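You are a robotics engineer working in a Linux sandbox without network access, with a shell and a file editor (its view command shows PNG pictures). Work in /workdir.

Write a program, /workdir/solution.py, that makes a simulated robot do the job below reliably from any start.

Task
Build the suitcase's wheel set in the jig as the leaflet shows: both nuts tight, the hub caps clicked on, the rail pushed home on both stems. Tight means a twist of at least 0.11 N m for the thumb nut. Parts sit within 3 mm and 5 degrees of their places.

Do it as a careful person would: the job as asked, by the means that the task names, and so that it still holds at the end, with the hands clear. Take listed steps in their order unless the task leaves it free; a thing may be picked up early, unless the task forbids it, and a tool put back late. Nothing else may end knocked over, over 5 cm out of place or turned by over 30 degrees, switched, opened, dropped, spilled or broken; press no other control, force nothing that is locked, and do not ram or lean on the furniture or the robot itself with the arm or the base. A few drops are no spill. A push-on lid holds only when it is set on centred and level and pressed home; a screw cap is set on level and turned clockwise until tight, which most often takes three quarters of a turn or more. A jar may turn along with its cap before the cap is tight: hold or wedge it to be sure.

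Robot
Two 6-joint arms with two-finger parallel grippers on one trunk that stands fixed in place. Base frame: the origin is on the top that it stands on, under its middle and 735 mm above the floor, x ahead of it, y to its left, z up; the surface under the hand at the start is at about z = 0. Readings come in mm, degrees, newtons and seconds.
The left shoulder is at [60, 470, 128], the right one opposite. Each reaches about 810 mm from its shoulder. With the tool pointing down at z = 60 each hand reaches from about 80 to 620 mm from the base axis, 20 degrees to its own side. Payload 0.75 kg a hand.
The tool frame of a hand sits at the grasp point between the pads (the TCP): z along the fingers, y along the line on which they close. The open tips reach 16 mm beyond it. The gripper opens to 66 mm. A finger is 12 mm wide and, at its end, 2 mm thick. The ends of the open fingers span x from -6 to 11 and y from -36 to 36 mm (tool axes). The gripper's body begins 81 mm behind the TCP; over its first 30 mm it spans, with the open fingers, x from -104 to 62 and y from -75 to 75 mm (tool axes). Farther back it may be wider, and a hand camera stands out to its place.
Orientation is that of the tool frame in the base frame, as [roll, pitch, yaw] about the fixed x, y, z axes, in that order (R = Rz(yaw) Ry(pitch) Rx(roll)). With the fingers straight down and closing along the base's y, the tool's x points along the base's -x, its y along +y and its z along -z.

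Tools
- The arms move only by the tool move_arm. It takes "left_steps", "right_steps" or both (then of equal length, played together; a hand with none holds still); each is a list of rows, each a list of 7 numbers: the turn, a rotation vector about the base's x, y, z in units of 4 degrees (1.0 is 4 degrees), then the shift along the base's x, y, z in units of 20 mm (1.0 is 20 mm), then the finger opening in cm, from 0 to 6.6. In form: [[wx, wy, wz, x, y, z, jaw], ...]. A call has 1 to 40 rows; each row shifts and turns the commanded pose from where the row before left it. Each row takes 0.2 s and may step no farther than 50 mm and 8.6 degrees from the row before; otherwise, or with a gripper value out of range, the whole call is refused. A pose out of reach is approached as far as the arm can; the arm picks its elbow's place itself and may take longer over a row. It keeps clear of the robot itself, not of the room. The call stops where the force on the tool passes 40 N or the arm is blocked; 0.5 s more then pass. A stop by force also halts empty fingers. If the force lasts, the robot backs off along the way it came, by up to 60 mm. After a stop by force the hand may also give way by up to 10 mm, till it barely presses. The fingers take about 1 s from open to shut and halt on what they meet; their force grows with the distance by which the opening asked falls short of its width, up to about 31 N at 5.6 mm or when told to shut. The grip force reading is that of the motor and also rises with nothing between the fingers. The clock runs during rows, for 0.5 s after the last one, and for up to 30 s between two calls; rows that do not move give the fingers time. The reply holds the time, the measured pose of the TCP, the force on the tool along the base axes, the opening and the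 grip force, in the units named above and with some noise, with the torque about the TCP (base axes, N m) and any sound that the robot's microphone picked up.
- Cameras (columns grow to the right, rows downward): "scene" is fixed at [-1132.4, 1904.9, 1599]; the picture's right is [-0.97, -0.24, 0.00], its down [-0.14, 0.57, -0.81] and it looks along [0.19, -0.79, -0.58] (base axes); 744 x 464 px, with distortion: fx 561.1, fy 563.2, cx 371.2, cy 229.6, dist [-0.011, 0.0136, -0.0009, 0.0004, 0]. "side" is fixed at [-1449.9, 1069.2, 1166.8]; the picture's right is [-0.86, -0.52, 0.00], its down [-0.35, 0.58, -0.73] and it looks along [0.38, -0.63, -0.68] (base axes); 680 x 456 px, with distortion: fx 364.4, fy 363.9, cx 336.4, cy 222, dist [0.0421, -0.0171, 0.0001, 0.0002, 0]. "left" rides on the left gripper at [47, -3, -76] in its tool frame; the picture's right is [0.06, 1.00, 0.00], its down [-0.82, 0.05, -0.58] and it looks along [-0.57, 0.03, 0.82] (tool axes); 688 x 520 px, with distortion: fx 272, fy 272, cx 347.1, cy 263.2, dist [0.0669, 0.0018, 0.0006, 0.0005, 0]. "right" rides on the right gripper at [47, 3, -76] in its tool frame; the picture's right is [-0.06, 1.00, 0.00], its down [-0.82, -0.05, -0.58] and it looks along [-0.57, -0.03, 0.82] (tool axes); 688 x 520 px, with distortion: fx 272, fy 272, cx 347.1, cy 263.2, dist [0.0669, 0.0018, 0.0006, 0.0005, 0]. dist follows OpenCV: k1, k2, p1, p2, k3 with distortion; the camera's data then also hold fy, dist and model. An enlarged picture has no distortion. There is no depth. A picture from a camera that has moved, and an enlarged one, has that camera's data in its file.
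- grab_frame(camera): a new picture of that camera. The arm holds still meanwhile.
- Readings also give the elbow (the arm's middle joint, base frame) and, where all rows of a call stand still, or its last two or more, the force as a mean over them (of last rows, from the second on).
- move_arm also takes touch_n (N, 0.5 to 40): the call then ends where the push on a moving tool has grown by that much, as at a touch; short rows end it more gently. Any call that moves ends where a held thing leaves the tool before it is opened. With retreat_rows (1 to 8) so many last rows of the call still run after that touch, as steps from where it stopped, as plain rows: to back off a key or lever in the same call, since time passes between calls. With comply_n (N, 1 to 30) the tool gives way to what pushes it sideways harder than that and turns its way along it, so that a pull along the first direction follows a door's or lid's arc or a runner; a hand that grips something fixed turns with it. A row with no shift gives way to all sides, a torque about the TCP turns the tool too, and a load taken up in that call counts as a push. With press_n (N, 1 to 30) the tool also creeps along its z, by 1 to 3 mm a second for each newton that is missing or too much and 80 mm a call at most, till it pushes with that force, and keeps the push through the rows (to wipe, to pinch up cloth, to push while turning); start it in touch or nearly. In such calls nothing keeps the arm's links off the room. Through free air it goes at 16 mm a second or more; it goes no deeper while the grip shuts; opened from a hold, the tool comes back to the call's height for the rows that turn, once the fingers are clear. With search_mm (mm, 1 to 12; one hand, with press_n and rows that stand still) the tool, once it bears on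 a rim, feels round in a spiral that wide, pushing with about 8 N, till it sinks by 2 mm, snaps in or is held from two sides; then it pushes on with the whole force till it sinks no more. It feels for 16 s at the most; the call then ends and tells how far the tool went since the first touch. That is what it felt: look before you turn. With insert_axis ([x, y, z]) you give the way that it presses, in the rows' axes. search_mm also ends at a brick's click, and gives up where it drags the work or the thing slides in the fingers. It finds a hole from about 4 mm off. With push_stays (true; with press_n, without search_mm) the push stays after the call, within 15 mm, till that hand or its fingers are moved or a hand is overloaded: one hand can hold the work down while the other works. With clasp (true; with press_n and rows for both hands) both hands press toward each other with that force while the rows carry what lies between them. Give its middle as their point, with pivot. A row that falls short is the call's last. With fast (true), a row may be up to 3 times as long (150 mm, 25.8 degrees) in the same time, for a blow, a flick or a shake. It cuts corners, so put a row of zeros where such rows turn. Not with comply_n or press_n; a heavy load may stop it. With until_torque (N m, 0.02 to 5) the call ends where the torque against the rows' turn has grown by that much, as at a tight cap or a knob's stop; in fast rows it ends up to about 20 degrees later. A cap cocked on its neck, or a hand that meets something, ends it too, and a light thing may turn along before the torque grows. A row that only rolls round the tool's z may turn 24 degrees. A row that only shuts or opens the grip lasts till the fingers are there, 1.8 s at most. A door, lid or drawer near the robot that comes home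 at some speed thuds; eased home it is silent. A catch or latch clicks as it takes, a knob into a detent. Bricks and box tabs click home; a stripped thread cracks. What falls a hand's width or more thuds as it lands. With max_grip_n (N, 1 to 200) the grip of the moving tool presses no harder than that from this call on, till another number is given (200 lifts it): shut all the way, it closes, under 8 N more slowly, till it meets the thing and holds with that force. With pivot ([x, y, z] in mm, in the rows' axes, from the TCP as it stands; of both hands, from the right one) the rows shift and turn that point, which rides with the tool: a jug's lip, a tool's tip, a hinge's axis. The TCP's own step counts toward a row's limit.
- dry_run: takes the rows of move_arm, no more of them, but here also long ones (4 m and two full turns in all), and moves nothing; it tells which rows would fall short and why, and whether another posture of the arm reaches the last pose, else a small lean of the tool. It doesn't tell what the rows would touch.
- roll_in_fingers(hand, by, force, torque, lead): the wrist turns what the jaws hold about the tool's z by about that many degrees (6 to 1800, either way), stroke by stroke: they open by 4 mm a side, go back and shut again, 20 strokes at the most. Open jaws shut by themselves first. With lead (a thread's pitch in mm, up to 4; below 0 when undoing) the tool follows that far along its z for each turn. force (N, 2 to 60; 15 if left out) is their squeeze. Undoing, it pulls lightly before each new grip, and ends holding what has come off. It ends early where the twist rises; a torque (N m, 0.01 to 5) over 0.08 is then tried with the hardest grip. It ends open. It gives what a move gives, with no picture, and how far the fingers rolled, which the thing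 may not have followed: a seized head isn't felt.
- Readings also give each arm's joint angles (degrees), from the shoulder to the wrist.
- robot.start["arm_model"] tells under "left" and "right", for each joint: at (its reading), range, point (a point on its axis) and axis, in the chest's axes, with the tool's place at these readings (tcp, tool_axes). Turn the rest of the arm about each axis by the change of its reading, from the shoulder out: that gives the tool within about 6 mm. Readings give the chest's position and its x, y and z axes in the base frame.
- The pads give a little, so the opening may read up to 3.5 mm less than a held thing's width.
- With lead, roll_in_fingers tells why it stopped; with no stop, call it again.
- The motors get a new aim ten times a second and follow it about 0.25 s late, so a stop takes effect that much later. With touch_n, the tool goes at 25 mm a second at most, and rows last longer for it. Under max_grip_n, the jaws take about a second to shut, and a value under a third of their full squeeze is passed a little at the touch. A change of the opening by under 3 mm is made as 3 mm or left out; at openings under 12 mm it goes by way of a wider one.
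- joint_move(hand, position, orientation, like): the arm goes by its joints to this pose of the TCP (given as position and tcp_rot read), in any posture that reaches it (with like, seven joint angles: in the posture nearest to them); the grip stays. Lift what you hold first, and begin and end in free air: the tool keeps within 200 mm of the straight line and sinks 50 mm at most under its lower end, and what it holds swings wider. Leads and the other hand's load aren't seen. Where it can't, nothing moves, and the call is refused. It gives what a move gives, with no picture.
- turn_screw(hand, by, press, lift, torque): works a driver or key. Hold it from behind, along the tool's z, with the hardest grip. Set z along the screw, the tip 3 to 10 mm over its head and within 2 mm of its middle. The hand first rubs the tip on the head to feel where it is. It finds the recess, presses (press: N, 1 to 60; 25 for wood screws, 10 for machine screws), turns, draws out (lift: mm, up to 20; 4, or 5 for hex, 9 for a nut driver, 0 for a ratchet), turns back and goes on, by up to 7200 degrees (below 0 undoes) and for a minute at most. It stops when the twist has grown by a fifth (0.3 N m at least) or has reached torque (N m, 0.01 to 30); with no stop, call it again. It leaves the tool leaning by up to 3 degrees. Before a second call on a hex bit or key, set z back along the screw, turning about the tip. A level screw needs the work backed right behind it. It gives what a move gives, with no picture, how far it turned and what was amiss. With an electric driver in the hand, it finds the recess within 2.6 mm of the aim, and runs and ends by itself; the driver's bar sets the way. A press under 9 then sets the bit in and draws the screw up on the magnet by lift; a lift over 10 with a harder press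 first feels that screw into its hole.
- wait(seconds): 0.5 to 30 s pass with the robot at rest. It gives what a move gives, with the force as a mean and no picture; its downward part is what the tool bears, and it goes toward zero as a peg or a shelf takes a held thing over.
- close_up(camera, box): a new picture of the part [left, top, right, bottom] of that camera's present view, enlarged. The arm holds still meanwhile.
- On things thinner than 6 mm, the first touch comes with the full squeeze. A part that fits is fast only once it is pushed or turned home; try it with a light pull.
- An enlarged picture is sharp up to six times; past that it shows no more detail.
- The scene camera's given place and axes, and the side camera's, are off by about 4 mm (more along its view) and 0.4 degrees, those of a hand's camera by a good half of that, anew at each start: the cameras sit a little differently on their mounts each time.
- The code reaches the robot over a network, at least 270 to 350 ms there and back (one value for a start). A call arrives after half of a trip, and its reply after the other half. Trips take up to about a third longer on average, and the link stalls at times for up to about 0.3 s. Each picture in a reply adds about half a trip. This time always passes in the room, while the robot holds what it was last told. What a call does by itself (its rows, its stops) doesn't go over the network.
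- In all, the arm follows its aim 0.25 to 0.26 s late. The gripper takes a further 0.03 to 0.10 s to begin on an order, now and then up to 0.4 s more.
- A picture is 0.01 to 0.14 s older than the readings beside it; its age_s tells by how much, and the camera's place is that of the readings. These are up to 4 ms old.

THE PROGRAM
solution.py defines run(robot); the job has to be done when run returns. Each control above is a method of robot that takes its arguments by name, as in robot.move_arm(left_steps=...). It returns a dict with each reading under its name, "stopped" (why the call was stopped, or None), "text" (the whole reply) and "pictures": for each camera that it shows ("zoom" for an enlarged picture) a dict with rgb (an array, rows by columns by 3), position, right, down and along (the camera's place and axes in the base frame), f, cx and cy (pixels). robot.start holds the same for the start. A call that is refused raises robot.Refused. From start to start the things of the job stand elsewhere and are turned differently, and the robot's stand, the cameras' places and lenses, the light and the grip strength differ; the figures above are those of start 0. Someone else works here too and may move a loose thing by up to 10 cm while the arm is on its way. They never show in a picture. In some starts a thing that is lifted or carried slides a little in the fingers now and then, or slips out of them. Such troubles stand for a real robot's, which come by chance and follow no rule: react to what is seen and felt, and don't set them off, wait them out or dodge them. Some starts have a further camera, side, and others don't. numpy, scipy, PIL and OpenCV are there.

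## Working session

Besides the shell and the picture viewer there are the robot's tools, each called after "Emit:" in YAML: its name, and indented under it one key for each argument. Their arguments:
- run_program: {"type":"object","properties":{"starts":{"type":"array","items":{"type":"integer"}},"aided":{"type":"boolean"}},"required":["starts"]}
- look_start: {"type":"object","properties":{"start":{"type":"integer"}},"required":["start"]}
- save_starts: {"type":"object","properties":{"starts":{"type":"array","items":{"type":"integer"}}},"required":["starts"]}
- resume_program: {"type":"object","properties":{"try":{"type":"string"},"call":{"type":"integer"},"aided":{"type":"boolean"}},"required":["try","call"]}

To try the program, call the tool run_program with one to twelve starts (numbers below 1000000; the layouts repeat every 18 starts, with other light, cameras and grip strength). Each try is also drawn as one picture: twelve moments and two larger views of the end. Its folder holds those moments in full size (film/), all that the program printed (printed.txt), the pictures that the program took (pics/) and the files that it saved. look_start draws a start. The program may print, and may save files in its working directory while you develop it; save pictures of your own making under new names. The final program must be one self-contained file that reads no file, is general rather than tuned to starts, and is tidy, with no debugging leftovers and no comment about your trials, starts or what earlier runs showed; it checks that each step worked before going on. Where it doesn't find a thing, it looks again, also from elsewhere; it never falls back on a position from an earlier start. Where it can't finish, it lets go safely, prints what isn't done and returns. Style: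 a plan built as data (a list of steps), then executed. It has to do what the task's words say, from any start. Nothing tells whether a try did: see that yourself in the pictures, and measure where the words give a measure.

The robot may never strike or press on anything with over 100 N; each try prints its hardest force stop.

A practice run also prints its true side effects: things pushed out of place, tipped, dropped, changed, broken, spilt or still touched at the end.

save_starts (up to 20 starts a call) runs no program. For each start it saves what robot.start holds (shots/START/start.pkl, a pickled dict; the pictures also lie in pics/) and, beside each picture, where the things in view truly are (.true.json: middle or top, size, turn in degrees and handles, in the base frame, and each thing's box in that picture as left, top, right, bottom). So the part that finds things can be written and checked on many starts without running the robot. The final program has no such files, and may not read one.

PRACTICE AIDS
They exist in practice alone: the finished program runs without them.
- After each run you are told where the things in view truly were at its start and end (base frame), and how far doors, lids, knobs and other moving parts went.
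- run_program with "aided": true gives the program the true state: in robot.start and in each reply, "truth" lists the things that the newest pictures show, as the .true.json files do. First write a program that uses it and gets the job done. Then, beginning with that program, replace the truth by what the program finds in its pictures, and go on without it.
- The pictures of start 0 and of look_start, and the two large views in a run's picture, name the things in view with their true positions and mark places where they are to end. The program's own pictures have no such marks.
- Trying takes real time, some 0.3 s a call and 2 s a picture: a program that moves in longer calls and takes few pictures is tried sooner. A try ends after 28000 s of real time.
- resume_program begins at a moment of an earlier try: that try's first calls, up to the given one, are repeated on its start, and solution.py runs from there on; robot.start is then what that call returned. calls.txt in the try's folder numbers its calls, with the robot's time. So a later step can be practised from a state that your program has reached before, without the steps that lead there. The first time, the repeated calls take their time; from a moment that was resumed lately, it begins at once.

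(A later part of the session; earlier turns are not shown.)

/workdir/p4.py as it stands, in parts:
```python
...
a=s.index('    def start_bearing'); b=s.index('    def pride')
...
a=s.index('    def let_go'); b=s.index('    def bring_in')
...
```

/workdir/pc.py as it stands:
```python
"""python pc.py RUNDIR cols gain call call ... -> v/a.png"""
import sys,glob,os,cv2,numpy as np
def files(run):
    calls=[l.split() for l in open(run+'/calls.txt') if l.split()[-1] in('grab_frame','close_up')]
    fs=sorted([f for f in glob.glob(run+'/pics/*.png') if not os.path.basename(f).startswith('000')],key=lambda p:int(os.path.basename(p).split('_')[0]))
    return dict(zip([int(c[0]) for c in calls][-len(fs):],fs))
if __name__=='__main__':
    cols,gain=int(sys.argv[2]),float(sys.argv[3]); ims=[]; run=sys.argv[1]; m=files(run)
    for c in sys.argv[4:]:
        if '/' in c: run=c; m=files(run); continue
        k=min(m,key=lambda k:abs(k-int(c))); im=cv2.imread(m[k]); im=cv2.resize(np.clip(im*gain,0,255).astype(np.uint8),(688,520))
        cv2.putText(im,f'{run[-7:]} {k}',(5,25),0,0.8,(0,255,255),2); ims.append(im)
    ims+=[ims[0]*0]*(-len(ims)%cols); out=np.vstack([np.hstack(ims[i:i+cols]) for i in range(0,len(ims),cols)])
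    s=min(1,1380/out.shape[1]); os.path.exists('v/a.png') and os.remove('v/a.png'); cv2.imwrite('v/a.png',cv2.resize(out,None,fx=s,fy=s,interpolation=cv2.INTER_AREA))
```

Emit:
run_program:
  starts: [248,249,250,251,252,253,254,255,256,257,258,259]
  aided: false

```text
start 248: the program ran to its end; ended at 2228 s after 1153 calls; force stops 0; side effects: none; picture: runs/082_start248/film.png
truly, at the start (base frame, mm): wheel axle middle [324.0, -318.0, 31.0], turned 93.0 degrees; wheel bearing middle [475.0, -248.0, 7.0], turned 32.0 degrees; suitcase wheel middle [272.0, -2.0, 6.0], turned 4.0 degrees; wheel bearing middle [510.0, 162.0, 7.0], turned -128.0 degrees; suitcase wheel middle [191.0, 157.0, 6.0], turned 150.0 degrees; castor leg middle [458.0, 8.0, 7.0], turned -97.0 degrees; wheel washer middle [408.0, -385.0, 20.0], turned -72.0 degrees; wheel axle middle [314.0, -405.0, 31.0], turned 178.0 degrees; wheel bearing middle [493.0, 81.0, 7.0], turned 107.0 degrees; suitcase wheel middle [122.0, -94.0, 6.0], turned 101.0 degrees; wheel bearing middle [453.0, -175.0, 7.0], turned 71.0 degrees; suitcase wheel middle [403.0, 97.0, 6.0], turned -174.0 degrees; castor leg middle [330.0, 86.0, 7.0], turned 0.0 degrees; wheel washer middle [427.0, -444.0, 20.0], turned -72.0 degrees; castor rail middle [224.0, -188.0, 22.0], turned -88.0 degrees; thumb nut middle [191.0, -453.0, 5.0], turned -72.0 degrees
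truly, at the end (base frame, mm): wheel axle middle [375.0, -94.0, 43.0], turned 30.0 degrees; wheel bearing middle [375.0, -244.0, 27.0], turned -3.0 degrees; suitcase wheel middle [375.0, -94.0, 26.0], turned -65.0 degrees; wheel bearing middle [376.0, -94.0, 53.0], turned 113.0 degrees; suitcase wheel middle [376.0, -244.0, 52.0], turned 64.0 degrees; castor leg middle [343.0, -100.0, 40.0], turned -91.0 degrees; wheel washer middle [376.0, -244.0, 61.0], turned 8.0 degrees; wheel axle middle [375.0, -244.0, 43.0], turned 149.0 degrees; wheel bearing middle [376.0, -244.0, 53.0], turned -10.0 degrees; suitcase wheel middle [376.0, -244.0, 26.0], turned 14.0 degrees; wheel bearing middle [375.0, -94.0, 27.0], turned 30.0 degrees; suitcase wheel middle [376.0, -94.0, 52.0], turned 99.0 degrees; castor leg middle [343.0, -250.0, 40.0], turned -91.0 degrees; wheel washer middle [376.0, -94.0, 61.0], turned 175.0 degrees; castor rail middle [313.0, -180.0, 40.0], turned -90.0 degrees; thumb nut middle [375.0, -244.0, 68.0], turned 53.0 degrees
Setback in 'leg 2': the leg is not in the fingers.
Setback in 'thumb nut 1': the right arm stopped short: stopped in row 3 (right hand): the held thing left the tool; the commanded pose is now the measured one.
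The wheel set is built.

start 249: the program ran to its end; ended at 1920 s after 1070 calls; force stops 0; side effects: none; picture: runs/082_start249/film.png
truly, at the start (base frame, mm): wheel axle middle [333.0, -404.0, 31.0], turned 25.0 degrees; suitcase wheel middle [286.0, 8.0, 6.0], turned 162.0 degrees; wheel bearing middle [468.0, 6.0, 7.0], turned -23.0 degrees; suitcase wheel middle [210.0, 143.0, 6.0], turned 23.0 degrees; castor leg middle [371.0, 47.0, 7.0], turned 163.0 degrees; wheel washer middle [401.0, -389.0, 20.0], turned -87.0 degrees; wheel axle middle [304.0, -459.0, 31.0], turned 169.0 degrees; wheel bearing middle [231.0, -468.0, 7.0], turned -13.0 degrees; suitcase wheel middle [107.0, 3.0, 6.0], turned 165.0 degrees; wheel bearing middle [522.0, -452.0, 7.0], turned 102.0 degrees; suitcase wheel middle [334.0, 149.0, 6.0], turned -68.0 degrees; castor leg middle [538.0, 179.0, 7.0], turned -108.0 degrees; wheel washer middle [404.0, -450.0, 20.0], turned -87.0 degrees; castor rail middle [98.0, -148.0, 22.0], turned 116.0 degrees; thumb nut middle [469.0, -319.0, 5.0], turned 135.0 degrees; hub cap middle [235.0, -387.0, 6.0], turned -46.0 degrees
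truly, at the end (base frame, mm): wheel axle middle [375.0, -94.0, 43.0], turned 27.0 degrees; wheel bearing middle [375.0, -244.0, 53.0], turned -106.0 degrees; suitcase wheel middle [376.0, -94.0, 26.0], turned 97.0 degrees; wheel bearing middle [376.0, -94.0, 53.0], turned -129.0 degrees; suitcase wheel middle [376.0, -244.0, 52.0], turned -58.0 degrees; castor leg middle [343.0, -250.0, 40.0], turned -91.0 degrees; wheel washer middle [376.0, -94.0, 61.0], turned 172.0 degrees; wheel axle middle [375.0, -244.0, 43.0], turned 147.0 degrees; suitcase wheel middle [375.0, -244.0, 26.0], turned 123.0 degrees; wheel bearing middle [375.0, -94.0, 27.0], turned 100.0 degrees; suitcase wheel middle [376.0, -94.0, 52.0], turned -155.0 degrees; castor leg middle [343.0, -100.0, 40.0], turned -91.0 degrees; wheel washer middle [375.0, -244.0, 61.0], turned 169.0 degrees; castor rail middle [313.0, -180.0, 40.0], turned 90.0 degrees; thumb nut middle [375.0, -94.0, 68.0], turned -99.0 degrees; hub cap middle [375.0, -244.0, 71.0], turned -70.0 degrees
Setback in 'lower bearing 1': the right arm stopped short: stopped in row 16 (right hand): the held thing left the tool; the commanded pose is now the measured one.
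Setback in 'leg 2': the left arm stopped short: stopped in row 6 (left hand): the held thing left the tool; the commanded pose is now the measured one.
The wheel set is built.

start 250: the program ran to its end; ended at 1967 s after 1103 calls; force stops 0; side effects: none; picture: runs/082_start250/film.png
truly, at the start (base frame, mm): wheel axle middle [155.0, -145.0, 31.0], turned -93.0 degrees; wheel bearing middle [485.0, -221.0, 7.0], turned 92.0 degrees; suitcase wheel middle [473.0, 171.0, 6.0], turned 137.0 degrees; wheel bearing middle [372.0, -336.0, 7.0], turned 96.0 degrees; suitcase wheel middle [336.0, 2.0, 6.0], turned -167.0 degrees; castor leg middle [462.0, -111.0, 7.0], turned 101.0 degrees; wheel washer middle [390.0, -397.0, 20.0], turned -111.0 degrees; wheel axle middle [483.0, -336.0, 31.0], turned 155.0 degrees; wheel bearing middle [394.0, 149.0, 7.0], turned -160.0 degrees; suitcase wheel middle [82.0, -108.0, 6.0], turned 64.0 degrees; wheel bearing middle [462.0, -47.0, 7.0], turned -9.0 degrees; suitcase wheel middle [116.0, -16.0, 6.0], turned -13.0 degrees; castor leg middle [462.0, 38.0, 7.0], turned 119.0 degrees; wheel washer middle [368.0, -455.0, 20.0], turned -111.0 degrees; castor rail middle [210.0, -175.0, 22.0], turned -88.0 degrees; thumb nut middle [503.0, -410.0, 5.0], turned 59.0 degrees
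truly, at the end (base frame, mm): wheel axle middle [375.0, -244.0, 43.0], turned -152.0 degrees; wheel bearing middle [376.0, -94.0, 27.0], turned 56.0 degrees; suitcase wheel middle [376.0, -94.0, 52.0], turned 36.0 degrees; suitcase wheel middle [375.0, -244.0, 52.0], turned 134.0 degrees; castor leg middle [343.0, -250.0, 40.0], turned -91.0 degrees; wheel washer middle [376.0, -94.0, 61.0], turned -173.0 degrees; wheel axle middle [375.0, -94.0, 43.0], turned 147.0 degrees; wheel bearing middle [375.0, -94.0, 53.0], turned 90.0 degrees; suitcase wheel middle [376.0, -244.0, 26.0], turned -34.0 degrees; suitcase wheel middle [376.0, -94.0, 26.0], turned -71.0 degrees; castor leg middle [343.0, -100.0, 40.0], turned -91.0 degrees; wheel washer middle [376.0, -244.0, 61.0], turned 173.0 degrees; castor rail middle [313.0, -180.0, 40.0], turned -90.0 degrees; thumb nut middle [375.0, -94.0, 68.0], turned -162.0 degrees; hub cap middle [375.0, -94.0, 71.0], turned -136.0 degrees; hub cap middle [375.0, -244.0, 71.0], turned -62.0 degrees
Setback in 'lower wheel 2': the right arm stopped short: stopped in row 7 (right hand): the held thing left the tool; the commanded pose is now the measured one.
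Setback in 'upper wheel 2': the right arm stopped short: stopped in row 8 (right hand): the held thing left the tool; the commanded pose is now the measured one.
Setback in 'thumb nut 1': the right arm stopped short: stopped in row 1 (right hand): the held thing left the tool; the commanded pose is now the measured one.
The wheel set is built.

start 251: the program ran to its end; ended at 1967 s after 1036 calls; force stops 0; side effects: none; picture: runs/082_start251/film.png
truly, at the start (base frame, mm): wheel axle middle [335.0, -410.0, 31.0], turned 10.0 degrees; wheel bearing middle [337.0, -342.0, 7.0], turned 72.0 degrees; suitcase wheel middle [119.0, 151.0, 6.0], turned -64.0 degrees; wheel bearing middle [487.0, -340.0, 7.0], turned -11.0 degrees; suitcase wheel middle [131.0, 71.0, 6.0], turned -172.0 degrees; castor leg middle [393.0, 53.0, 7.0], turned -68.0 degrees; wheel washer middle [414.0, -388.0, 20.0], turned -94.0 degrees; wheel axle middle [431.0, -252.0, 31.0], turned 43.0 degrees; wheel bearing middle [520.0, 87.0, 7.0], turned 78.0 degrees; suitcase wheel middle [133.0, -21.0, 6.0], turned 106.0 degrees; wheel bearing middle [229.0, -303.0, 7.0], turned 22.0 degrees; suitcase wheel middle [599.0, 139.0, 6.0], turned -28.0 degrees; castor leg middle [277.0, 58.0, 7.0], turned -142.0 degrees; wheel washer middle [410.0, -450.0, 20.0], turned -94.0 degrees; castor rail middle [93.0, -211.0, 22.0], turned -147.0 degrees; thumb nut middle [249.0, -355.0, 5.0], turned 161.0 degrees
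truly, at the end (base frame, mm): wheel axle middle [375.0, -244.0, 43.0], turned 30.0 degrees; wheel bearing middle [375.0, -94.0, 27.0], turned 40.0 degrees; suitcase wheel middle [376.0, -244.0, 52.0], turned -142.0 degrees; wheel bearing middle [376.0, -244.0, 53.0], turned -30.0 degrees; suitcase wheel middle [376.0, -94.0, 26.0], turned 100.0 degrees; castor leg middle [343.0, -100.0, 40.0], turned -91.0 degrees; wheel washer middle [376.0, -94.0, 61.0], turned 4.0 degrees; wheel axle middle [375.0, -94.0, 43.0], turned -151.0 degrees; wheel bearing middle [376.0, -94.0, 53.0], turned -20.0 degrees; suitcase wheel middle [376.0, -244.0, 26.0], turned 19.0 degrees; wheel bearing middle [375.0, -244.0, 27.0], turned -27.0 degrees; suitcase wheel middle [376.0, -94.0, 52.0], turned -130.0 degrees; castor leg middle [343.0, -250.0, 40.0], turned -91.0 degrees; wheel washer middle [376.0, -244.0, 61.0], turned 174.0 degrees; castor rail middle [313.0, -180.0, 40.0], turned -90.0 degrees; thumb nut middle [375.0, -94.0, 68.0], turned -80.0 degrees
Setback in 'thumb nut 1': the right arm stopped short: stopped in row 3 (right hand): the held thing left the tool; the commanded pose is now the measured one.
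The wheel set is built.

start 252: the program ran to its end; ended at 2050 s after 1108 calls; force stops 0; side effects: none; picture: runs/082_start252/film.png
truly, at the start (base frame, mm): wheel axle middle [218.0, -242.0, 31.0], turned -92.0 degrees; wheel bearing middle [515.0, 189.0, 7.0], turned -99.0 degrees; suitcase wheel middle [609.0, 58.0, 6.0], turned 13.0 degrees; suitcase wheel middle [147.0, -38.0, 6.0], turned -86.0 degrees; castor leg middle [363.0, 32.0, 7.0], turned -95.0 degrees; wheel washer middle [428.0, -366.0, 20.0], turned -103.0 degrees; wheel axle middle [541.0, -476.0, 31.0], turned 143.0 degrees; wheel bearing middle [455.0, -194.0, 7.0], turned 115.0 degrees; suitcase wheel middle [227.0, 38.0, 6.0], turned 140.0 degrees; wheel bearing middle [459.0, 11.0, 7.0], turned -26.0 degrees; suitcase wheel middle [467.0, -89.0, 6.0], turned -61.0 degrees; castor leg middle [127.0, 65.0, 7.0], turned 6.0 degrees; wheel washer middle [414.0, -426.0, 20.0], turned -103.0 degrees; castor rail middle [110.0, -256.0, 22.0], turned 77.0 degrees; thumb nut middle [302.0, -342.0, 5.0], turned 116.0 degrees; hub cap middle [467.0, -493.0, 6.0], turned 48.0 degrees
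truly, at the end (base frame, mm): wheel axle middle [375.0, -244.0, 43.0], turned -152.0 degrees; wheel bearing middle [376.0, -94.0, 53.0], turned 139.0 degrees; suitcase wheel middle [376.0, -94.0, 52.0], turned -85.0 degrees; suitcase wheel middle [376.0, -244.0, 26.0], turned -172.0 degrees; castor leg middle [343.0, -100.0, 40.0], turned -91.0 degrees; wheel washer middle [376.0, -94.0, 61.0], turned -166.0 degrees; suitcase wheel middle [376.0, -94.0, 26.0], turned 64.0 degrees; suitcase wheel middle [375.0, -244.0, 52.0], turned -105.0 degrees; castor leg middle [343.0, -250.0, 40.0], turned -91.0 degrees; wheel washer middle [375.0, -244.0, 61.0], turned 37.0 degrees; castor rail middle [313.0, -180.0, 40.0], turned 90.0 degrees; hub cap middle [375.0, -94.0, 71.0], turned -37.0 degrees; thumb nut middle [375.0, -94.0, 68.0], turned -132.0 degrees; hub cap middle [375.0, -244.0, 71.0], turned -2.0 degrees; washer rest middle [421.0, -396.0, 13.0], turned -103.0 degrees; fan stand middle [330.0, 495.0, 91.0], turned -90.0 degrees
The wheel set is built.

start 253: the program ran to its end; ended at 1970 s after 1124 calls; force stops 0; side effects: none; picture: runs/082_start253/film.png
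truly, at the start (base frame, mm): wheel axle middle [221.0, -328.0, 31.0], turned -161.0 degrees; wheel bearing middle [371.0, 163.0, 7.0], turned 47.0 degrees; suitcase wheel middle [126.0, -14.0, 6.0], turned -64.0 degrees; wheel bearing middle [558.0, 96.0, 7.0], turned 67.0 degrees; suitcase wheel middle [249.0, 36.0, 6.0], turned -1.0 degrees; castor leg middle [471.0, 173.0, 7.0], turned -148.0 degrees; wheel washer middle [352.0, -370.0, 20.0], turned -88.0 degrees; wheel axle middle [413.0, -328.0, 31.0], turned -58.0 degrees; wheel bearing middle [478.0, -231.0, 7.0], turned 75.0 degrees; suitcase wheel middle [129.0, -104.0, 6.0], turned 32.0 degrees; wheel bearing middle [450.0, -14.0, 7.0], turned -155.0 degrees; suitcase wheel middle [323.0, 49.0, 6.0], turned -96.0 degrees; castor leg middle [427.0, 49.0, 7.0], turned -107.0 degrees; wheel washer middle [354.0, -432.0, 20.0], turned -88.0 degrees; castor rail middle [86.0, -185.0, 22.0], turned -173.0 degrees; thumb nut middle [97.0, -331.0, 5.0], turned 45.0 degrees
truly, at the end (base frame, mm): wheel axle middle [375.0, -244.0, 43.0], turned 147.0 degrees; wheel bearing middle [375.0, -244.0, 53.0], turned -65.0 degrees; suitcase wheel middle [375.0, -94.0, 26.0], turned -151.0 degrees; wheel bearing middle [375.0, -94.0, 53.0], turned -44.0 degrees; suitcase wheel middle [376.0, -244.0, 52.0], turned -73.0 degrees; castor leg middle [343.0, -100.0, 40.0], turned -91.0 degrees; wheel washer middle [376.0, -94.0, 61.0], turned 11.0 degrees; suitcase wheel middle [376.0, -244.0, 26.0], turned -55.0 degrees; suitcase wheel middle [376.0, -94.0, 52.0], turned -159.0 degrees; castor leg middle [343.0, -250.0, 40.0], turned -91.0 degrees; castor rail middle [313.0, -180.0, 40.0], turned -90.0 degrees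; hub cap middle [375.0, -94.0, 71.0], turned -146.0 degrees; thumb nut middle [375.0, -94.0, 68.0], turned -83.0 degrees; hub cap middle [375.0, -244.0, 71.0], turned -89.0 degrees; washer rest middle [353.0, -401.0, 13.0], turned -87.0 degrees; fan stand middle [330.0, 495.0, 91.0], turned -90.0 degrees
Setback in 'upper bearing 1': the wheel has been moved.
The wheel set is built.

start 254: the program ran to its end; ended at 2047 s after 1118 calls; force stops 0; side effects: none; picture: runs/082_start254/film.png
truly, at the start (base frame, mm): wheel axle middle [394.0, -454.0, 31.0], turned -56.0 degrees; suitcase wheel middle [138.0, -64.0, 6.0], turned 48.0 degrees; suitcase wheel middle [274.0, 43.0, 6.0], turned -167.0 degrees; castor leg middle [421.0, 46.0, 7.0], turned -14.0 degrees; wheel washer middle [480.0, -405.0, 20.0], turned -80.0 degrees; wheel axle middle [345.0, -462.0, 31.0], turned 5.0 degrees; wheel bearing middle [267.0, -360.0, 7.0], turned -165.0 degrees; suitcase wheel middle [455.0, 157.0, 6.0], turned 66.0 degrees; wheel bearing middle [453.0, -109.0, 7.0], turned 166.0 degrees; suitcase wheel middle [299.0, 138.0, 6.0], turned -70.0 degrees; castor leg middle [144.0, 156.0, 7.0], turned 99.0 degrees; wheel washer middle [491.0, -466.0, 20.0], turned -80.0 degrees; castor rail middle [212.0, -192.0, 22.0], turned -89.0 degrees; thumb nut middle [129.0, -266.0, 5.0], turned -98.0 degrees; hub cap middle [217.0, -480.0, 6.0], turned 137.0 degrees; thumb nut middle [461.0, -322.0, 5.0], turned 3.0 degrees
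truly, at the end (base frame, mm): wheel axle middle [375.0, -94.0, 43.0], turned -32.0 degrees; suitcase wheel middle [376.0, -244.0, 26.0], turned -35.0 degrees; wheel bearing middle [375.0, -94.0, 27.0], turned 102.0 degrees; suitcase wheel middle [376.0, -94.0, 26.0], turned 126.0 degrees; castor leg middle [343.0, -100.0, 40.0], turned -91.0 degrees; wheel washer middle [375.0, -244.0, 61.0], turned -12.0 degrees; wheel axle middle [375.0, -244.0, 43.0], turned 28.0 degrees; suitcase wheel middle [376.0, -94.0, 52.0], turned -30.0 degrees; wheel bearing middle [376.0, -94.0, 53.0], turned 122.0 degrees; suitcase wheel middle [376.0, -244.0, 52.0], turned -153.0 degrees; castor leg middle [343.0, -250.0, 40.0], turned -91.0 degrees; wheel washer middle [375.0, -94.0, 61.0], turned 169.0 degrees; castor rail middle [312.0, -180.0, 40.0], turned -90.0 degrees; thumb nut middle [375.0, -244.0, 68.0], turned -36.0 degrees; hub cap middle [375.0, -244.0, 71.0], turned 144.0 degrees; thumb nut middle [375.0, -94.0, 68.0], turned 126.0 degrees
The wheel set is built.

start 255: the program ran to its end; ended at 2015 s after 1129 calls; force stops 0; side effects: none; picture: runs/082_start255/film.png
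truly, at the start (base frame, mm): wheel axle middle [485.0, -297.0, 31.0], turned 120.0 degrees; suitcase wheel middle [358.0, 8.0, 6.0], turned -4.0 degrees; suitcase wheel middle [536.0, 167.0, 6.0], turned 93.0 degrees; castor leg middle [375.0, 81.0, 7.0], turned -80.0 degrees; wheel washer middle [405.0, -389.0, 20.0], turned -90.0 degrees; wheel axle middle [304.0, -465.0, 31.0], turned 78.0 degrees; suitcase wheel middle [268.0, 106.0, 6.0], turned 145.0 degrees; wheel bearing middle [394.0, -319.0, 7.0], turned -46.0 degrees; suitcase wheel middle [122.0, 72.0, 6.0], turned -100.0 degrees; castor leg middle [488.0, 86.0, 7.0], turned 65.0 degrees; wheel washer middle [405.0, -451.0, 20.0], turned -90.0 degrees; castor rail middle [130.0, -114.0, 22.0], turned 90.0 degrees; thumb nut middle [523.0, -494.0, 5.0], turned 64.0 degrees; hub cap middle [228.0, -410.0, 6.0], turned 86.0 degrees; thumb nut middle [481.0, -395.0, 5.0], turned -135.0 degrees; hub cap middle [143.0, -277.0, 6.0], turned 147.0 degrees
truly, at the end (base frame, mm): wheel axle middle [375.0, -94.0, 43.0], turned 86.0 degrees; suitcase wheel middle [375.0, -94.0, 26.0], turned -71.0 degrees; suitcase wheel middle [375.0, -94.0, 52.0], turned -9.0 degrees; castor leg middle [343.0, -250.0, 40.0], turned -91.0 degrees; wheel washer middle [375.0, -94.0, 61.0], turned -175.0 degrees; wheel axle middle [375.0, -244.0, 43.0], turned 86.0 degrees; suitcase wheel middle [376.0, -244.0, 52.0], turned 75.0 degrees; suitcase wheel middle [376.0, -244.0, 26.0], turned 170.0 degrees; castor leg middle [343.0, -100.0, 40.0], turned -91.0 degrees; wheel washer middle [375.0, -244.0, 61.0], turned -180.0 degrees; castor rail middle [313.0, -180.0, 40.0], turned 90.0 degrees; thumb nut middle [375.0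, -94.0, 68.0], turned 128.0 degrees; hub cap middle [375.0, -244.0, 71.0], turned -2.0 degrees; thumb nut middle [375.0, -244.0, 68.0], turned -14.0 degrees; hub cap middle [375.0, -94.0, 71.0], turned 80.0 degrees; washer rest middle [403.0, -420.0, 13.0], turned -90.0 degrees
Setback in 'hub cap 1': the cap is not in the fingers.
The wheel set is built.

start 256: the program ran to its end; ended at 1944 s after 1055 calls; force stops 0; side effects: none; picture: runs/082_start256/film.png
truly, at the start (base frame, mm): wheel axle middle [268.0, -382.0, 31.0], turned -85.0 degrees; wheel bearing middle [379.0, 113.0, 7.0], turned 12.0 degrees; suitcase wheel middle [451.0, -120.0, 6.0], turned -79.0 degrees; wheel bearing middle [514.0, 128.0, 7.0], turned 179.0 degrees; suitcase wheel middle [268.0, 152.0, 6.0], turned -154.0 degrees; castor leg middle [402.0, 12.0, 7.0], turned 40.0 degrees; wheel washer middle [370.0, -427.0, 20.0], turned -91.0 degrees; wheel axle middle [431.0, -408.0, 31.0], turned -146.0 degrees; suitcase wheel middle [162.0, -29.0, 6.0], turned -7.0 degrees; wheel bearing middle [457.0, -264.0, 7.0], turned -43.0 degrees; suitcase wheel middle [246.0, -3.0, 6.0], turned -94.0 degrees; castor leg middle [400.0, 163.0, 7.0], turned 93.0 degrees; wheel washer middle [368.0, -489.0, 20.0], turned -91.0 degrees; castor rail middle [218.0, -203.0, 22.0], turned -91.0 degrees; hub cap middle [84.0, -226.0, 6.0], turned -88.0 degrees; hub cap middle [270.0, -433.0, 6.0], turned 19.0 degrees
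truly, at the end (base frame, mm): wheel axle middle [375.0, -244.0, 43.0], turned -93.0 degrees; suitcase wheel middle [375.0, -244.0, 52.0], turned -102.0 degrees; wheel bearing middle [376.0, -94.0, 53.0], turned 68.0 degrees; suitcase wheel middle [376.0, -94.0, 52.0], turned 125.0 degrees; castor leg middle [343.0, -250.0, 40.0], turned -91.0 degrees; wheel washer middle [375.0, -94.0, 61.0], turned -57.0 degrees; suitcase wheel middle [375.0, -244.0, 26.0], turned -90.0 degrees; wheel bearing middle [375.0, -94.0, 27.0], turned -67.0 degrees; suitcase wheel middle [375.0, -94.0, 26.0], turned -169.0 degrees; castor leg middle [343.0, -100.0, 40.0], turned -91.0 degrees; castor rail middle [313.0, -180.0, 40.0], turned -90.0 degrees; thumb nut middle [375.0, -94.0, 68.0], turned -31.0 degrees; hub cap middle [375.0, -94.0, 71.0], turned -162.0 degrees; hub cap middle [375.0, -244.0, 71.0], turned 10.0 degrees; washer rest middle [368.0, -458.0, 13.0], turned -90.0 degrees; fan stand middle [330.0, 495.0, 91.0], turned -90.0 degrees
Setback in 'lower bearing 1': the bearing is not in the fingers.
The wheel set is built.

start 257: the program ran to its end; ended at 2069 s after 1136 calls; force stops 0; side effects: none; picture: runs/082_start257/film.png
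truly, at the start (base frame, mm): wheel axle middle [271.0, -344.0, 31.0], turned -99.0 degrees; wheel bearing middle [363.0, 150.0, 7.0], turned 98.0 degrees; suitcase wheel middle [173.0, 75.0, 6.0], turned -44.0 degrees; wheel bearing middle [483.0, -184.0, 7.0], turned 155.0 degrees; suitcase wheel middle [106.0, -77.0, 6.0], turned -39.0 degrees; castor leg middle [472.0, -9.0, 7.0], turned 69.0 degrees; wheel washer middle [356.0, -433.0, 20.0], turned -82.0 degrees; wheel axle middle [463.0, -236.0, 31.0], turned -62.0 degrees; wheel bearing middle [331.0, -351.0, 7.0], turned 135.0 degrees; suitcase wheel middle [489.0, -109.0, 6.0], turned -89.0 degrees; wheel bearing middle [219.0, -306.0, 7.0], turned -42.0 degrees; suitcase wheel middle [270.0, 136.0, 6.0], turned 139.0 degrees; castor leg middle [350.0, 8.0, 7.0], turned 118.0 degrees; wheel washer middle [365.0, -494.0, 20.0], turned -82.0 degrees; castor rail middle [201.0, -174.0, 22.0], turned -77.0 degrees; thumb nut middle [464.0, -347.0, 5.0], turned -102.0 degrees
truly, at the end (base frame, mm): wheel axle middle [375.0, -244.0, 43.0], turned -152.0 degrees; wheel bearing middle [376.0, -94.0, 53.0], turned -10.0 degrees; suitcase wheel middle [376.0, -93.0, 26.0], turned -129.0 degrees; wheel bearing middle [376.0, -244.0, 53.0], turned 120.0 degrees; suitcase wheel middle [375.0, -244.0, 26.0], turned -137.0 degrees; castor leg middle [343.0, -100.0, 40.0], turned -91.0 degrees; wheel washer middle [376.0, -244.0, 61.0], turned -10.0 degrees; wheel axle middle [375.0, -94.0, 43.0], turned -93.0 degrees; suitcase wheel middle [376.0, -244.0, 52.0], turned -130.0 degrees; suitcase wheel middle [376.0, -94.0, 52.0], turned 58.0 degrees; castor leg middle [343.0, -250.0, 40.0], turned -91.0 degrees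; wheel washer middle [375.0, -94.0, 61.0], turned -169.0 degrees; castor rail middle [313.0, -180.0, 40.0], turned -90.0 degrees; thumb nut middle [375.0, -94.0, 68.0], turned 33.0 degrees; hub cap middle [375.0, -94.0, 71.0], turned 169.0 degrees; hub cap middle [375.0, -244.0, 71.0], turned 1.0 degrees
Setback in 'thumb nut 1': the nut does not get tight.
The wheel set is built.

start 258: the program ran to its end; ended at 2037 s after 1125 calls; force stops 0; side effects: none; picture: runs/082_start258/film.png
truly, at the start (base frame, mm): wheel axle middle [63.0, -264.0, 31.0], turned -180.0 degrees; wheel bearing middle [448.0, -79.0, 7.0], turned 153.0 degrees; suitcase wheel middle [291.0, 7.0, 6.0], turned -15.0 degrees; wheel bearing middle [221.0, -271.0, 7.0], turned -72.0 degrees; suitcase wheel middle [207.0, 20.0, 6.0], turned -116.0 degrees; castor leg middle [398.0, 65.0, 7.0], turned -89.0 degrees; wheel washer middle [483.0, -366.0, 20.0], turned -108.0 degrees; wheel axle middle [212.0, -445.0, 31.0], turned -12.0 degrees; wheel bearing middle [287.0, 76.0, 7.0], turned -85.0 degrees; suitcase wheel middle [536.0, 55.0, 6.0], turned 179.0 degrees; wheel bearing middle [492.0, -169.0, 7.0], turned 152.0 degrees; suitcase wheel middle [224.0, 158.0, 6.0], turned 161.0 degrees; castor leg middle [414.0, 142.0, 7.0], turned -65.0 degrees; wheel washer middle [464.0, -425.0, 20.0], turned -108.0 degrees; castor rail middle [121.0, -139.0, 22.0], turned -97.0 degrees; thumb nut middle [337.0, -469.0, 5.0], turned -87.0 degrees
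truly, at the end (base frame, mm): wheel axle middle [375.0, -94.0, 43.0], turned 88.0 degrees; wheel bearing middle [375.0, -244.0, 53.0], turned 130.0 degrees; suitcase wheel middle [375.0, -94.0, 26.0], turned -83.0 degrees; wheel bearing middle [375.0, -244.0, 27.0], turned -132.0 degrees; suitcase wheel middle [375.0, -244.0, 26.0], turned 163.0 degrees; castor leg middle [343.0, -250.0, 40.0], turned -91.0 degrees; wheel washer middle [375.0, -94.0, 61.0], turned -176.0 degrees; wheel axle middle [375.0, -244.0, 43.0], turned -32.0 degrees; wheel bearing middle [375.0, -94.0, 53.0], turned -177.0 degrees; suitcase wheel middle [376.0, -94.0, 52.0], turned 82.0 degrees; wheel bearing middle [375.0, -94.0, 27.0], turned 112.0 degrees; suitcase wheel middle [376.0, -244.0, 52.0], turned 77.0 degrees; castor leg middle [343.0, -100.0, 40.0], turned -91.0 degrees; wheel washer middle [375.0, -244.0, 61.0], turned -164.0 degrees; castor rail middle [312.0, -180.0, 40.0], turned -90.0 degrees; thumb nut middle [375.0, -244.0, 68.0], turned 54.0 degrees
The wheel set is built.

start 259: the program ran to its end; ended at 2224 s after 1200 calls; force stops 0; side effects: none; picture: runs/082_start259/film.png
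truly, at the start (base frame, mm): wheel axle middle [242.0, -445.0, 31.0], turned -58.0 degrees; wheel bearing middle [560.0, 121.0, 7.0], turned -71.0 degrees; suitcase wheel middle [247.0, 14.0, 6.0], turned -91.0 degrees; wheel bearing middle [254.0, 78.0, 7.0], turned 48.0 degrees; suitcase wheel middle [177.0, 103.0, 6.0], turned -46.0 degrees; castor leg middle [365.0, 4.0, 7.0], turned -100.0 degrees; wheel washer middle [492.0, -309.0, 20.0], turned -90.0 degrees; wheel axle middle [193.0, -497.0, 31.0], turned 108.0 degrees; wheel bearing middle [465.0, -244.0, 7.0], turned 149.0 degrees; suitcase wheel middle [114.0, -40.0, 6.0], turned 76.0 degrees; wheel bearing middle [329.0, -335.0, 7.0], turned 25.0 degrees; suitcase wheel middle [272.0, 154.0, 6.0], turned -59.0 degrees; castor leg middle [432.0, 134.0, 7.0], turned -14.0 degrees; wheel washer middle [492.0, -371.0, 20.0], turned -90.0 degrees; castor rail middle [212.0, -135.0, 22.0], turned -96.0 degrees; thumb nut middle [275.0, -358.0, 5.0], turned -115.0 degrees
truly, at the end (base frame, mm): wheel axle middle [375.0, -94.0, 43.0], turned -32.0 degrees; wheel bearing middle [376.0, -94.0, 53.0], turned 161.0 degrees; suitcase wheel middle [376.0, -94.0, 26.0], turned -165.0 degrees; wheel bearing middle [375.0, -244.0, 53.0], turned -20.0 degrees; suitcase wheel middle [376.0, -244.0, 52.0], turned -124.0 degrees; castor leg middle [343.0, -250.0, 40.0], turned -91.0 degrees; wheel washer middle [375.0, -94.0, 61.0], turned 179.0 degrees; wheel axle middle [375.0, -244.0, 43.0], turned 87.0 degrees; suitcase wheel middle [375.0, -243.0, 26.0], turned -4.0 degrees; suitcase wheel middle [375.0, -94.0, 52.0], turned -144.0 degrees; castor leg middle [343.0, -100.0, 40.0], turned -91.0 degrees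; castor rail middle [313.0, -180.0, 40.0], turned -90.0 degrees; thumb nut middle [375.0, -94.0, 68.0], turned 3.0 degrees; hub cap middle [375.0, -244.0, 71.0], turned -158.0 degrees; thumb nut middle [375.0, -244.0, 68.0], turned -11.0 degrees; hub cap middle [375.0, -94.0, 71.0], turned 147.0 degrees
The wheel set is built.
```

```bash
cd /workdir && cmp solution.py final_v5.py && for s in $(seq 248 259); do cmp solution.py runs/082_start$s/solution.py; done && echo "same file in all 12" && python - <<'EOF'
import glob,cv2,numpy as np,os
from pc import files
ims=[]
for run in sorted(glob.glob('runs/082_*')):
    m=files(run); im=cv2.imread(m[max(m)])
    im=cv2.resize(im[:330],(516,248),interpolation=cv2.INTER_AREA)
    cv2.putText(im,run[-3:],(5,25),0,0.8,(0,255,255),2); ims.append(im)
out=np.vstack([np.hstack(ims[i:i+3]) for i in range(0,12,3)])
os.path.exists('v/a.png') and os.remove('v/a.png'); cv2.imwrite('v/a.png',out)
ims=[]
for run in sorted(glob.glob('runs/082_*')):
    im=cv2.imread(run+'/film.png'); h,w=im.shape[:2]
    im=cv2.resize(im[int(h*0.6):,w//2:],(516,322),interpolation=cv2.INTER_AREA)
    cv2.putText(im,run[-3:],(5,25),0,0.8,(0,255,255),2); ims.append(im)
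cv2.imwrite('v/ends082.png',np.vstack([np.hstack(ims[i:i+3]) for i in range(0,12,3)]))
EOF
```

```text
same file in all 12
```

View /workdir/v/a.png

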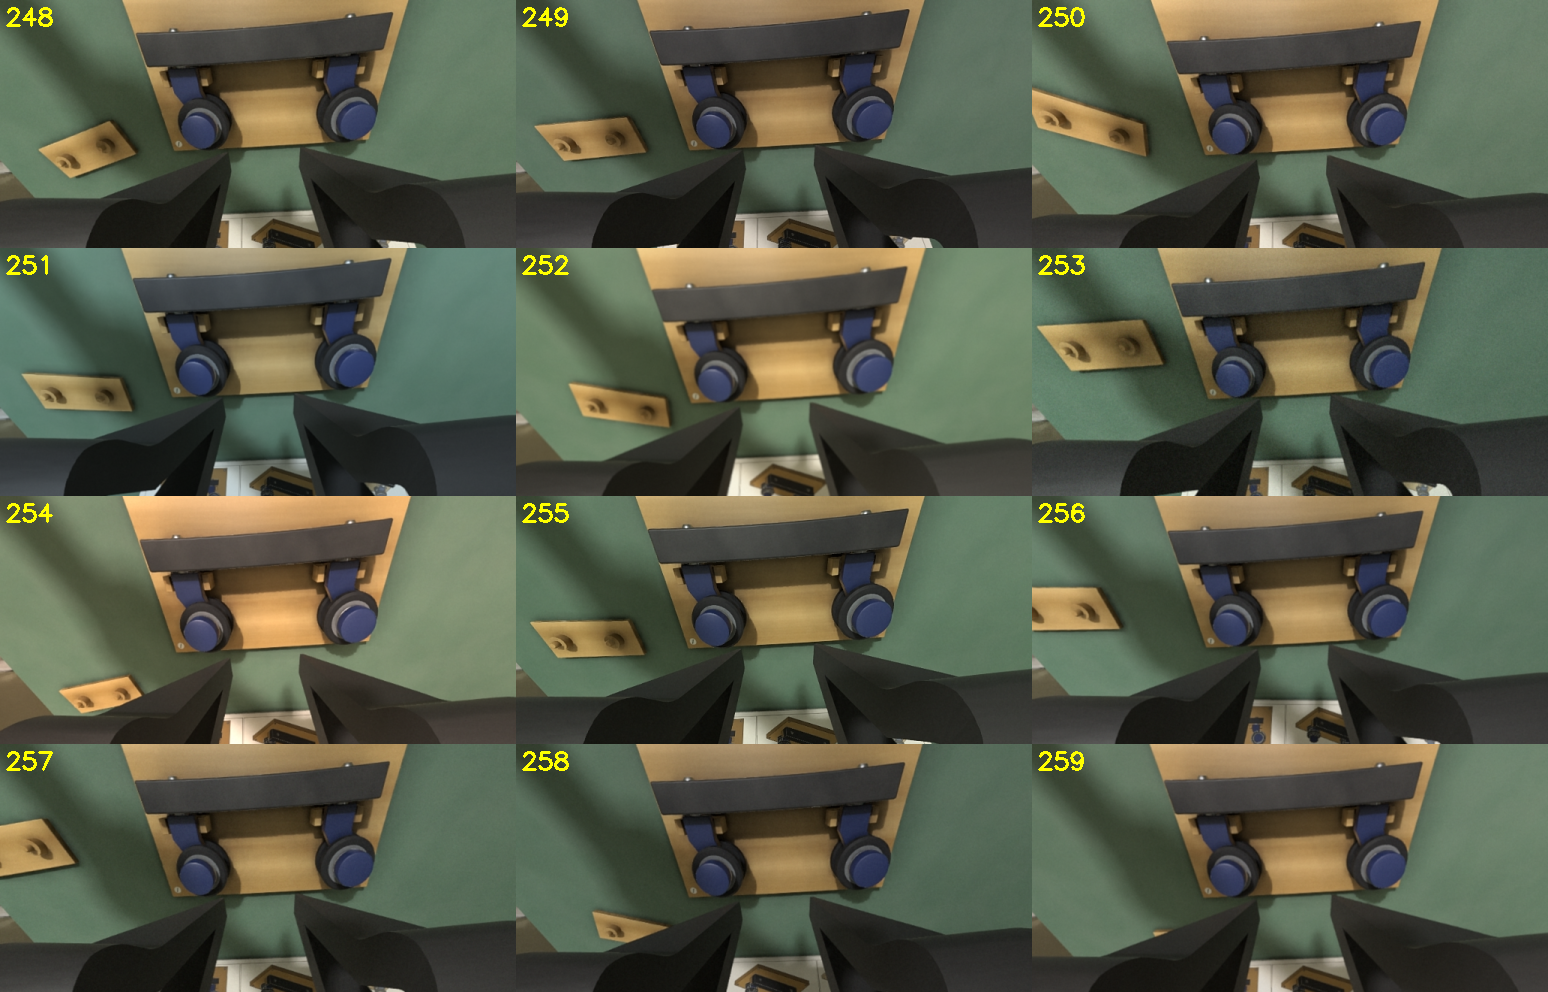

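View /workdir/v/ends082.png

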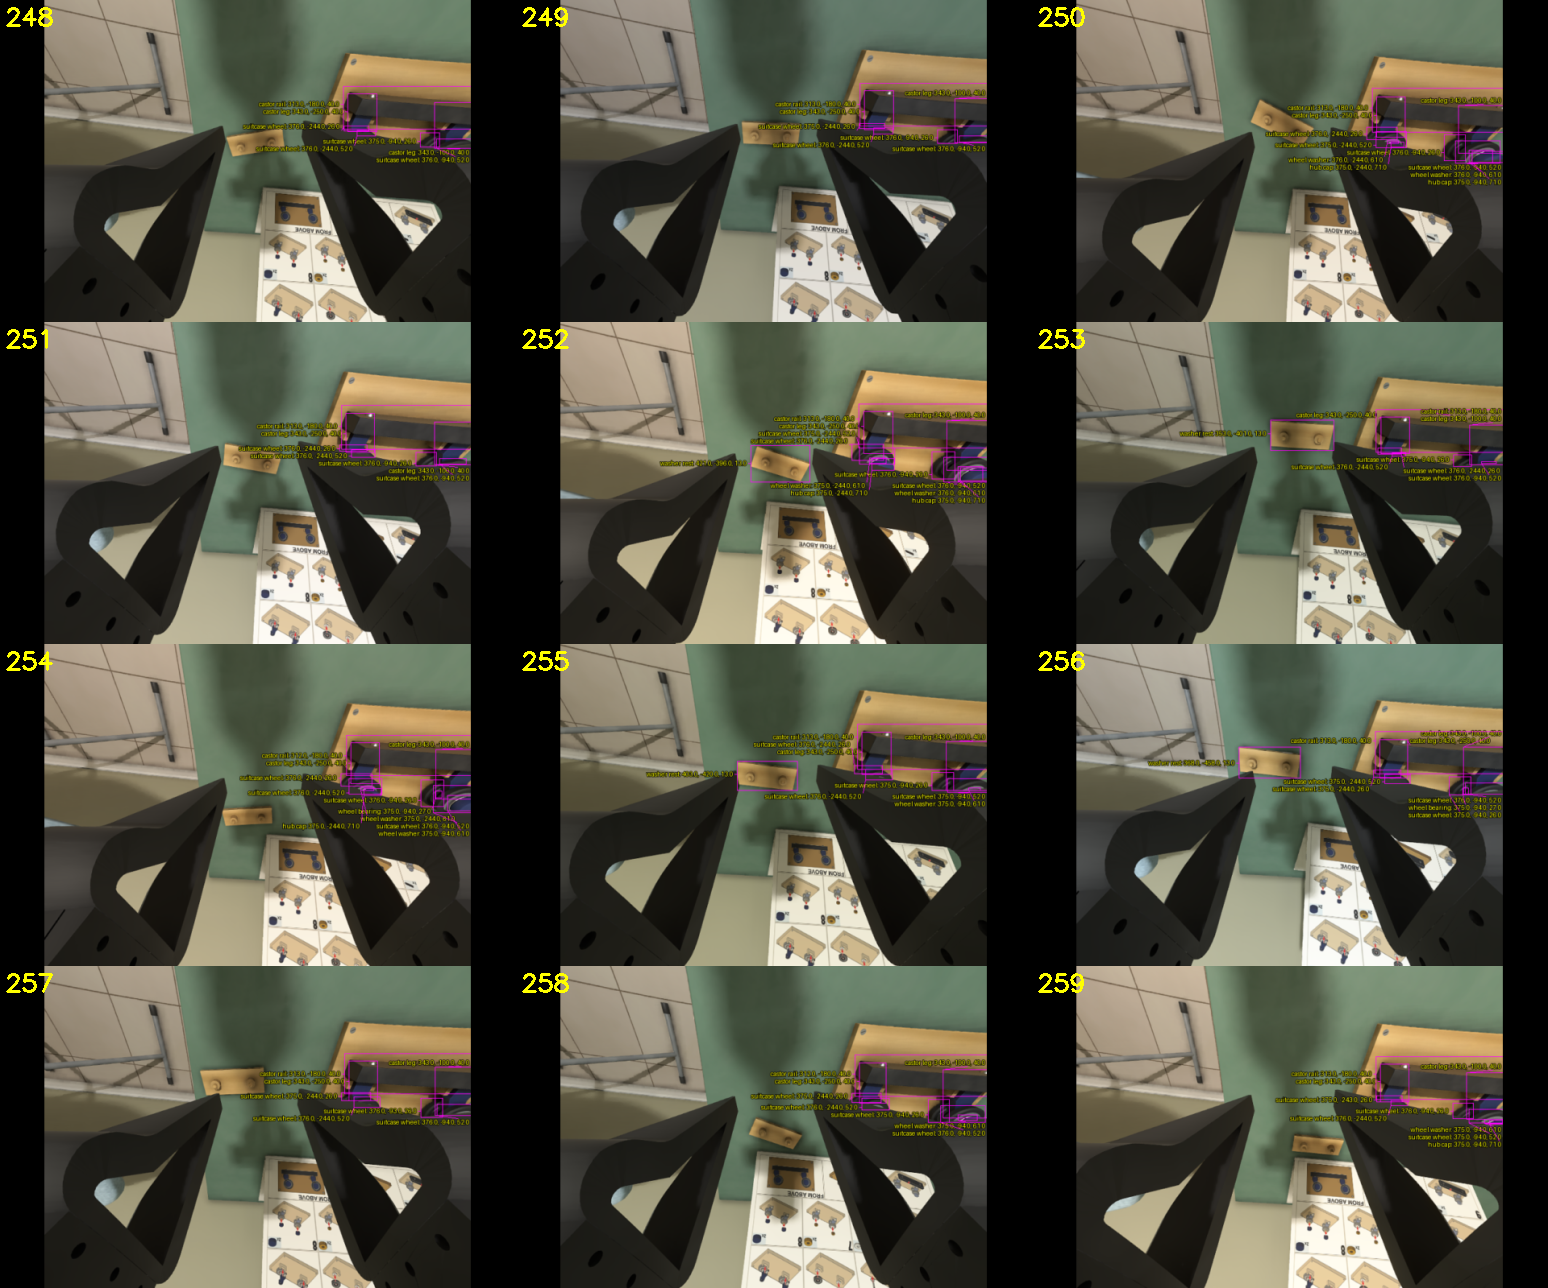

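```bash
cd /workdir && python - <<'EOF'
import numpy as np
from pc import files
for s in (257,248,250,251):
    run=f'runs/082_start{s}'
    L=[l.split() for l in open(run+'/calls.txt')]; L=[l for l in L if l[0].isdigit()]
    t=np.array([float(l[1]) for l in L]); d=np.diff(t,prepend=0)
    long=[i for i in range(650,len(L)) if d[i]>7.9 and L[i][-1]=='move_arm']
    first=next(a for a,b,c in zip(long,long[1:],long[2:]) if c-a<25)
    print(s,'first stroke at call',L[first][0],'pictures before it',[k for k in sorted(files(run)) if first-130<k<first])
    if s==257:
        print(' '.join((f'{d[i]:.0f}' if d[i]>2.6 else '.') if L[i][-1]=='move_arm' else L[i][-1][0] for i in range(first-3,first+230)))
EOF
echo; grep -nE "open\(|pickle|truth|\.note\(|np\.load|imread|imwrite|import os|sleep|start [0-9]|trial|debug|TODO" solution.py; echo "grep done"; grep -n "print(" solution.py; python -m pyflakes solution.py 2>&1 | head -5
```

```text
257 first stroke at call 709 pictures before it [587, 590, 597, 601, 617, 619, 623, 630, 633, 648, 652, 659, 663, 675, 680, 688, 692]
. . . 8 . . . . . . . . 11 . . 8 . 11 . . 8 . 10 . . 8 . 10 . . 8 . . . . . 13 . . 8 . 10 . . 8 . 5 . . . . . 3 . . . . . . . . . . . . . . . . . . . . . . . . . . . . . . . . . . . . . . . . . . . . . . . . . . . . . . . . . . . . . . . . . . . . . . . . . . . . . . . . . . . . . . . . . . j . . . . . . . . . . . . . . . . . . . . . . . . . . . . . . . . . . . . . . . . . . . . . . . . . . . . . . . . . . . . . c . c . j 6 g . . . . . c 3 j 6 c . . . . . . . . . . .
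248 first stroke at call 832 pictures before it [717, 719, 723, 730, 733, 746, 750, 755, 759, 770, 793, 798, 811, 817, 820]
250 first stroke at call 764 pictures before it [636, 638, 647, 653, 660, 663, 676, 678, 682, 689, 693, 711, 715, 722, 725, 737, 742, 747, 750]
251 first stroke at call 730 pictures before it [602, 614, 616, 625, 629, 639, 652, 654, 658, 663, 666, 677, 681, 687, 691, 705, 710, 715, 718]

grep done
1426:                print(f"Setback in '{name}': {setback}.")
1753:            print(f"Stopped: {trouble}. Not done: {', '.join(name for name, *_ in PLAN[done:])}.")
1756:        print("The wheel set is built.")
python3.13: No module named pyflakes
```

```bash
cd /workdir && python - <<'EOF'
import numpy as np
run='runs/082_start257'
L=[l.split() for l in open(run+'/calls.txt')]; L=[l for l in L if l[0].isdigit()]
t=np.array([float(l[1]) for l in L]); d=np.diff(t,prepend=0)
print(' '.join((f'[{L[i][0]}]' if int(L[i][0])%20==0 else '')+(f'{d[i]:.1f}' if L[i][-1]=='move_arm' else L[i][-1][0]) for i in range(742,915)))
EOF
python pc.py runs/082_start248 3 1.0 770 793 798 runs/082_start250 715 722 737 runs/082_start251 691 705 710 runs/082_start257 906 908 692
```

```text
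1.1 2.0 8.3 2.0 10.3 1.0 1.5 8.2 2.1 4.6 1.5 1.4 1.5 1.0 1.9 3.1 1.6 [760]1.3 1.2 1.3 1.2 1.3 1.2 1.3 1.4 1.7 1.2 1.3 1.2 1.3 1.4 1.7 1.2 1.3 1.2 1.3 1.2 [780]1.3 1.4 2.1 1.3 1.5 1.4 1.5 1.0 1.9 1.2 1.9 1.3 1.5 1.4 1.5 1.4 1.5 1.0 1.5 1.4 [800]2.1 1.3 1.4 1.4 1.5 1.1 1.4 1.3 1.6 1.3 1.2 1.3 1.4 1.7 1.2 1.5 2.0 1.3 1.5 1.4 [820]1.5 1.0 1.9 1.3 1.8 1.3 1.6 1.4 1.5 1.0 1.9 1.3 2.0 1.3 1.5 1.5 1.4 1.1 1.4 1.3 [840]2.0 1.3 1.5 1.5 1.4 1.1 2.0 1.5 2.0 j 2.4 1.1 1.7 1.2 1.2 1.5 1.6 1.3 1.2 1.5 [860]2.1 1.2 1.5 1.4 1.5 1.0 1.9 1.3 2.0 1.3 1.5 1.4 1.4 1.1 1.4 1.3 1.7 1.2 1.3 1.2 [880]1.3 1.4 1.7 1.2 1.4 1.2 1.5 1.6 1.5 2.0 1.3 1.4 1.5 1.4 1.5 1.9 1.5 1.0 2.1 1.5 [900]2.0 2.2 1.4 1.5 1.4 1.5 1.4 1.1 1.4 1.7 1.8 c 2.2 c 2.0 j
```

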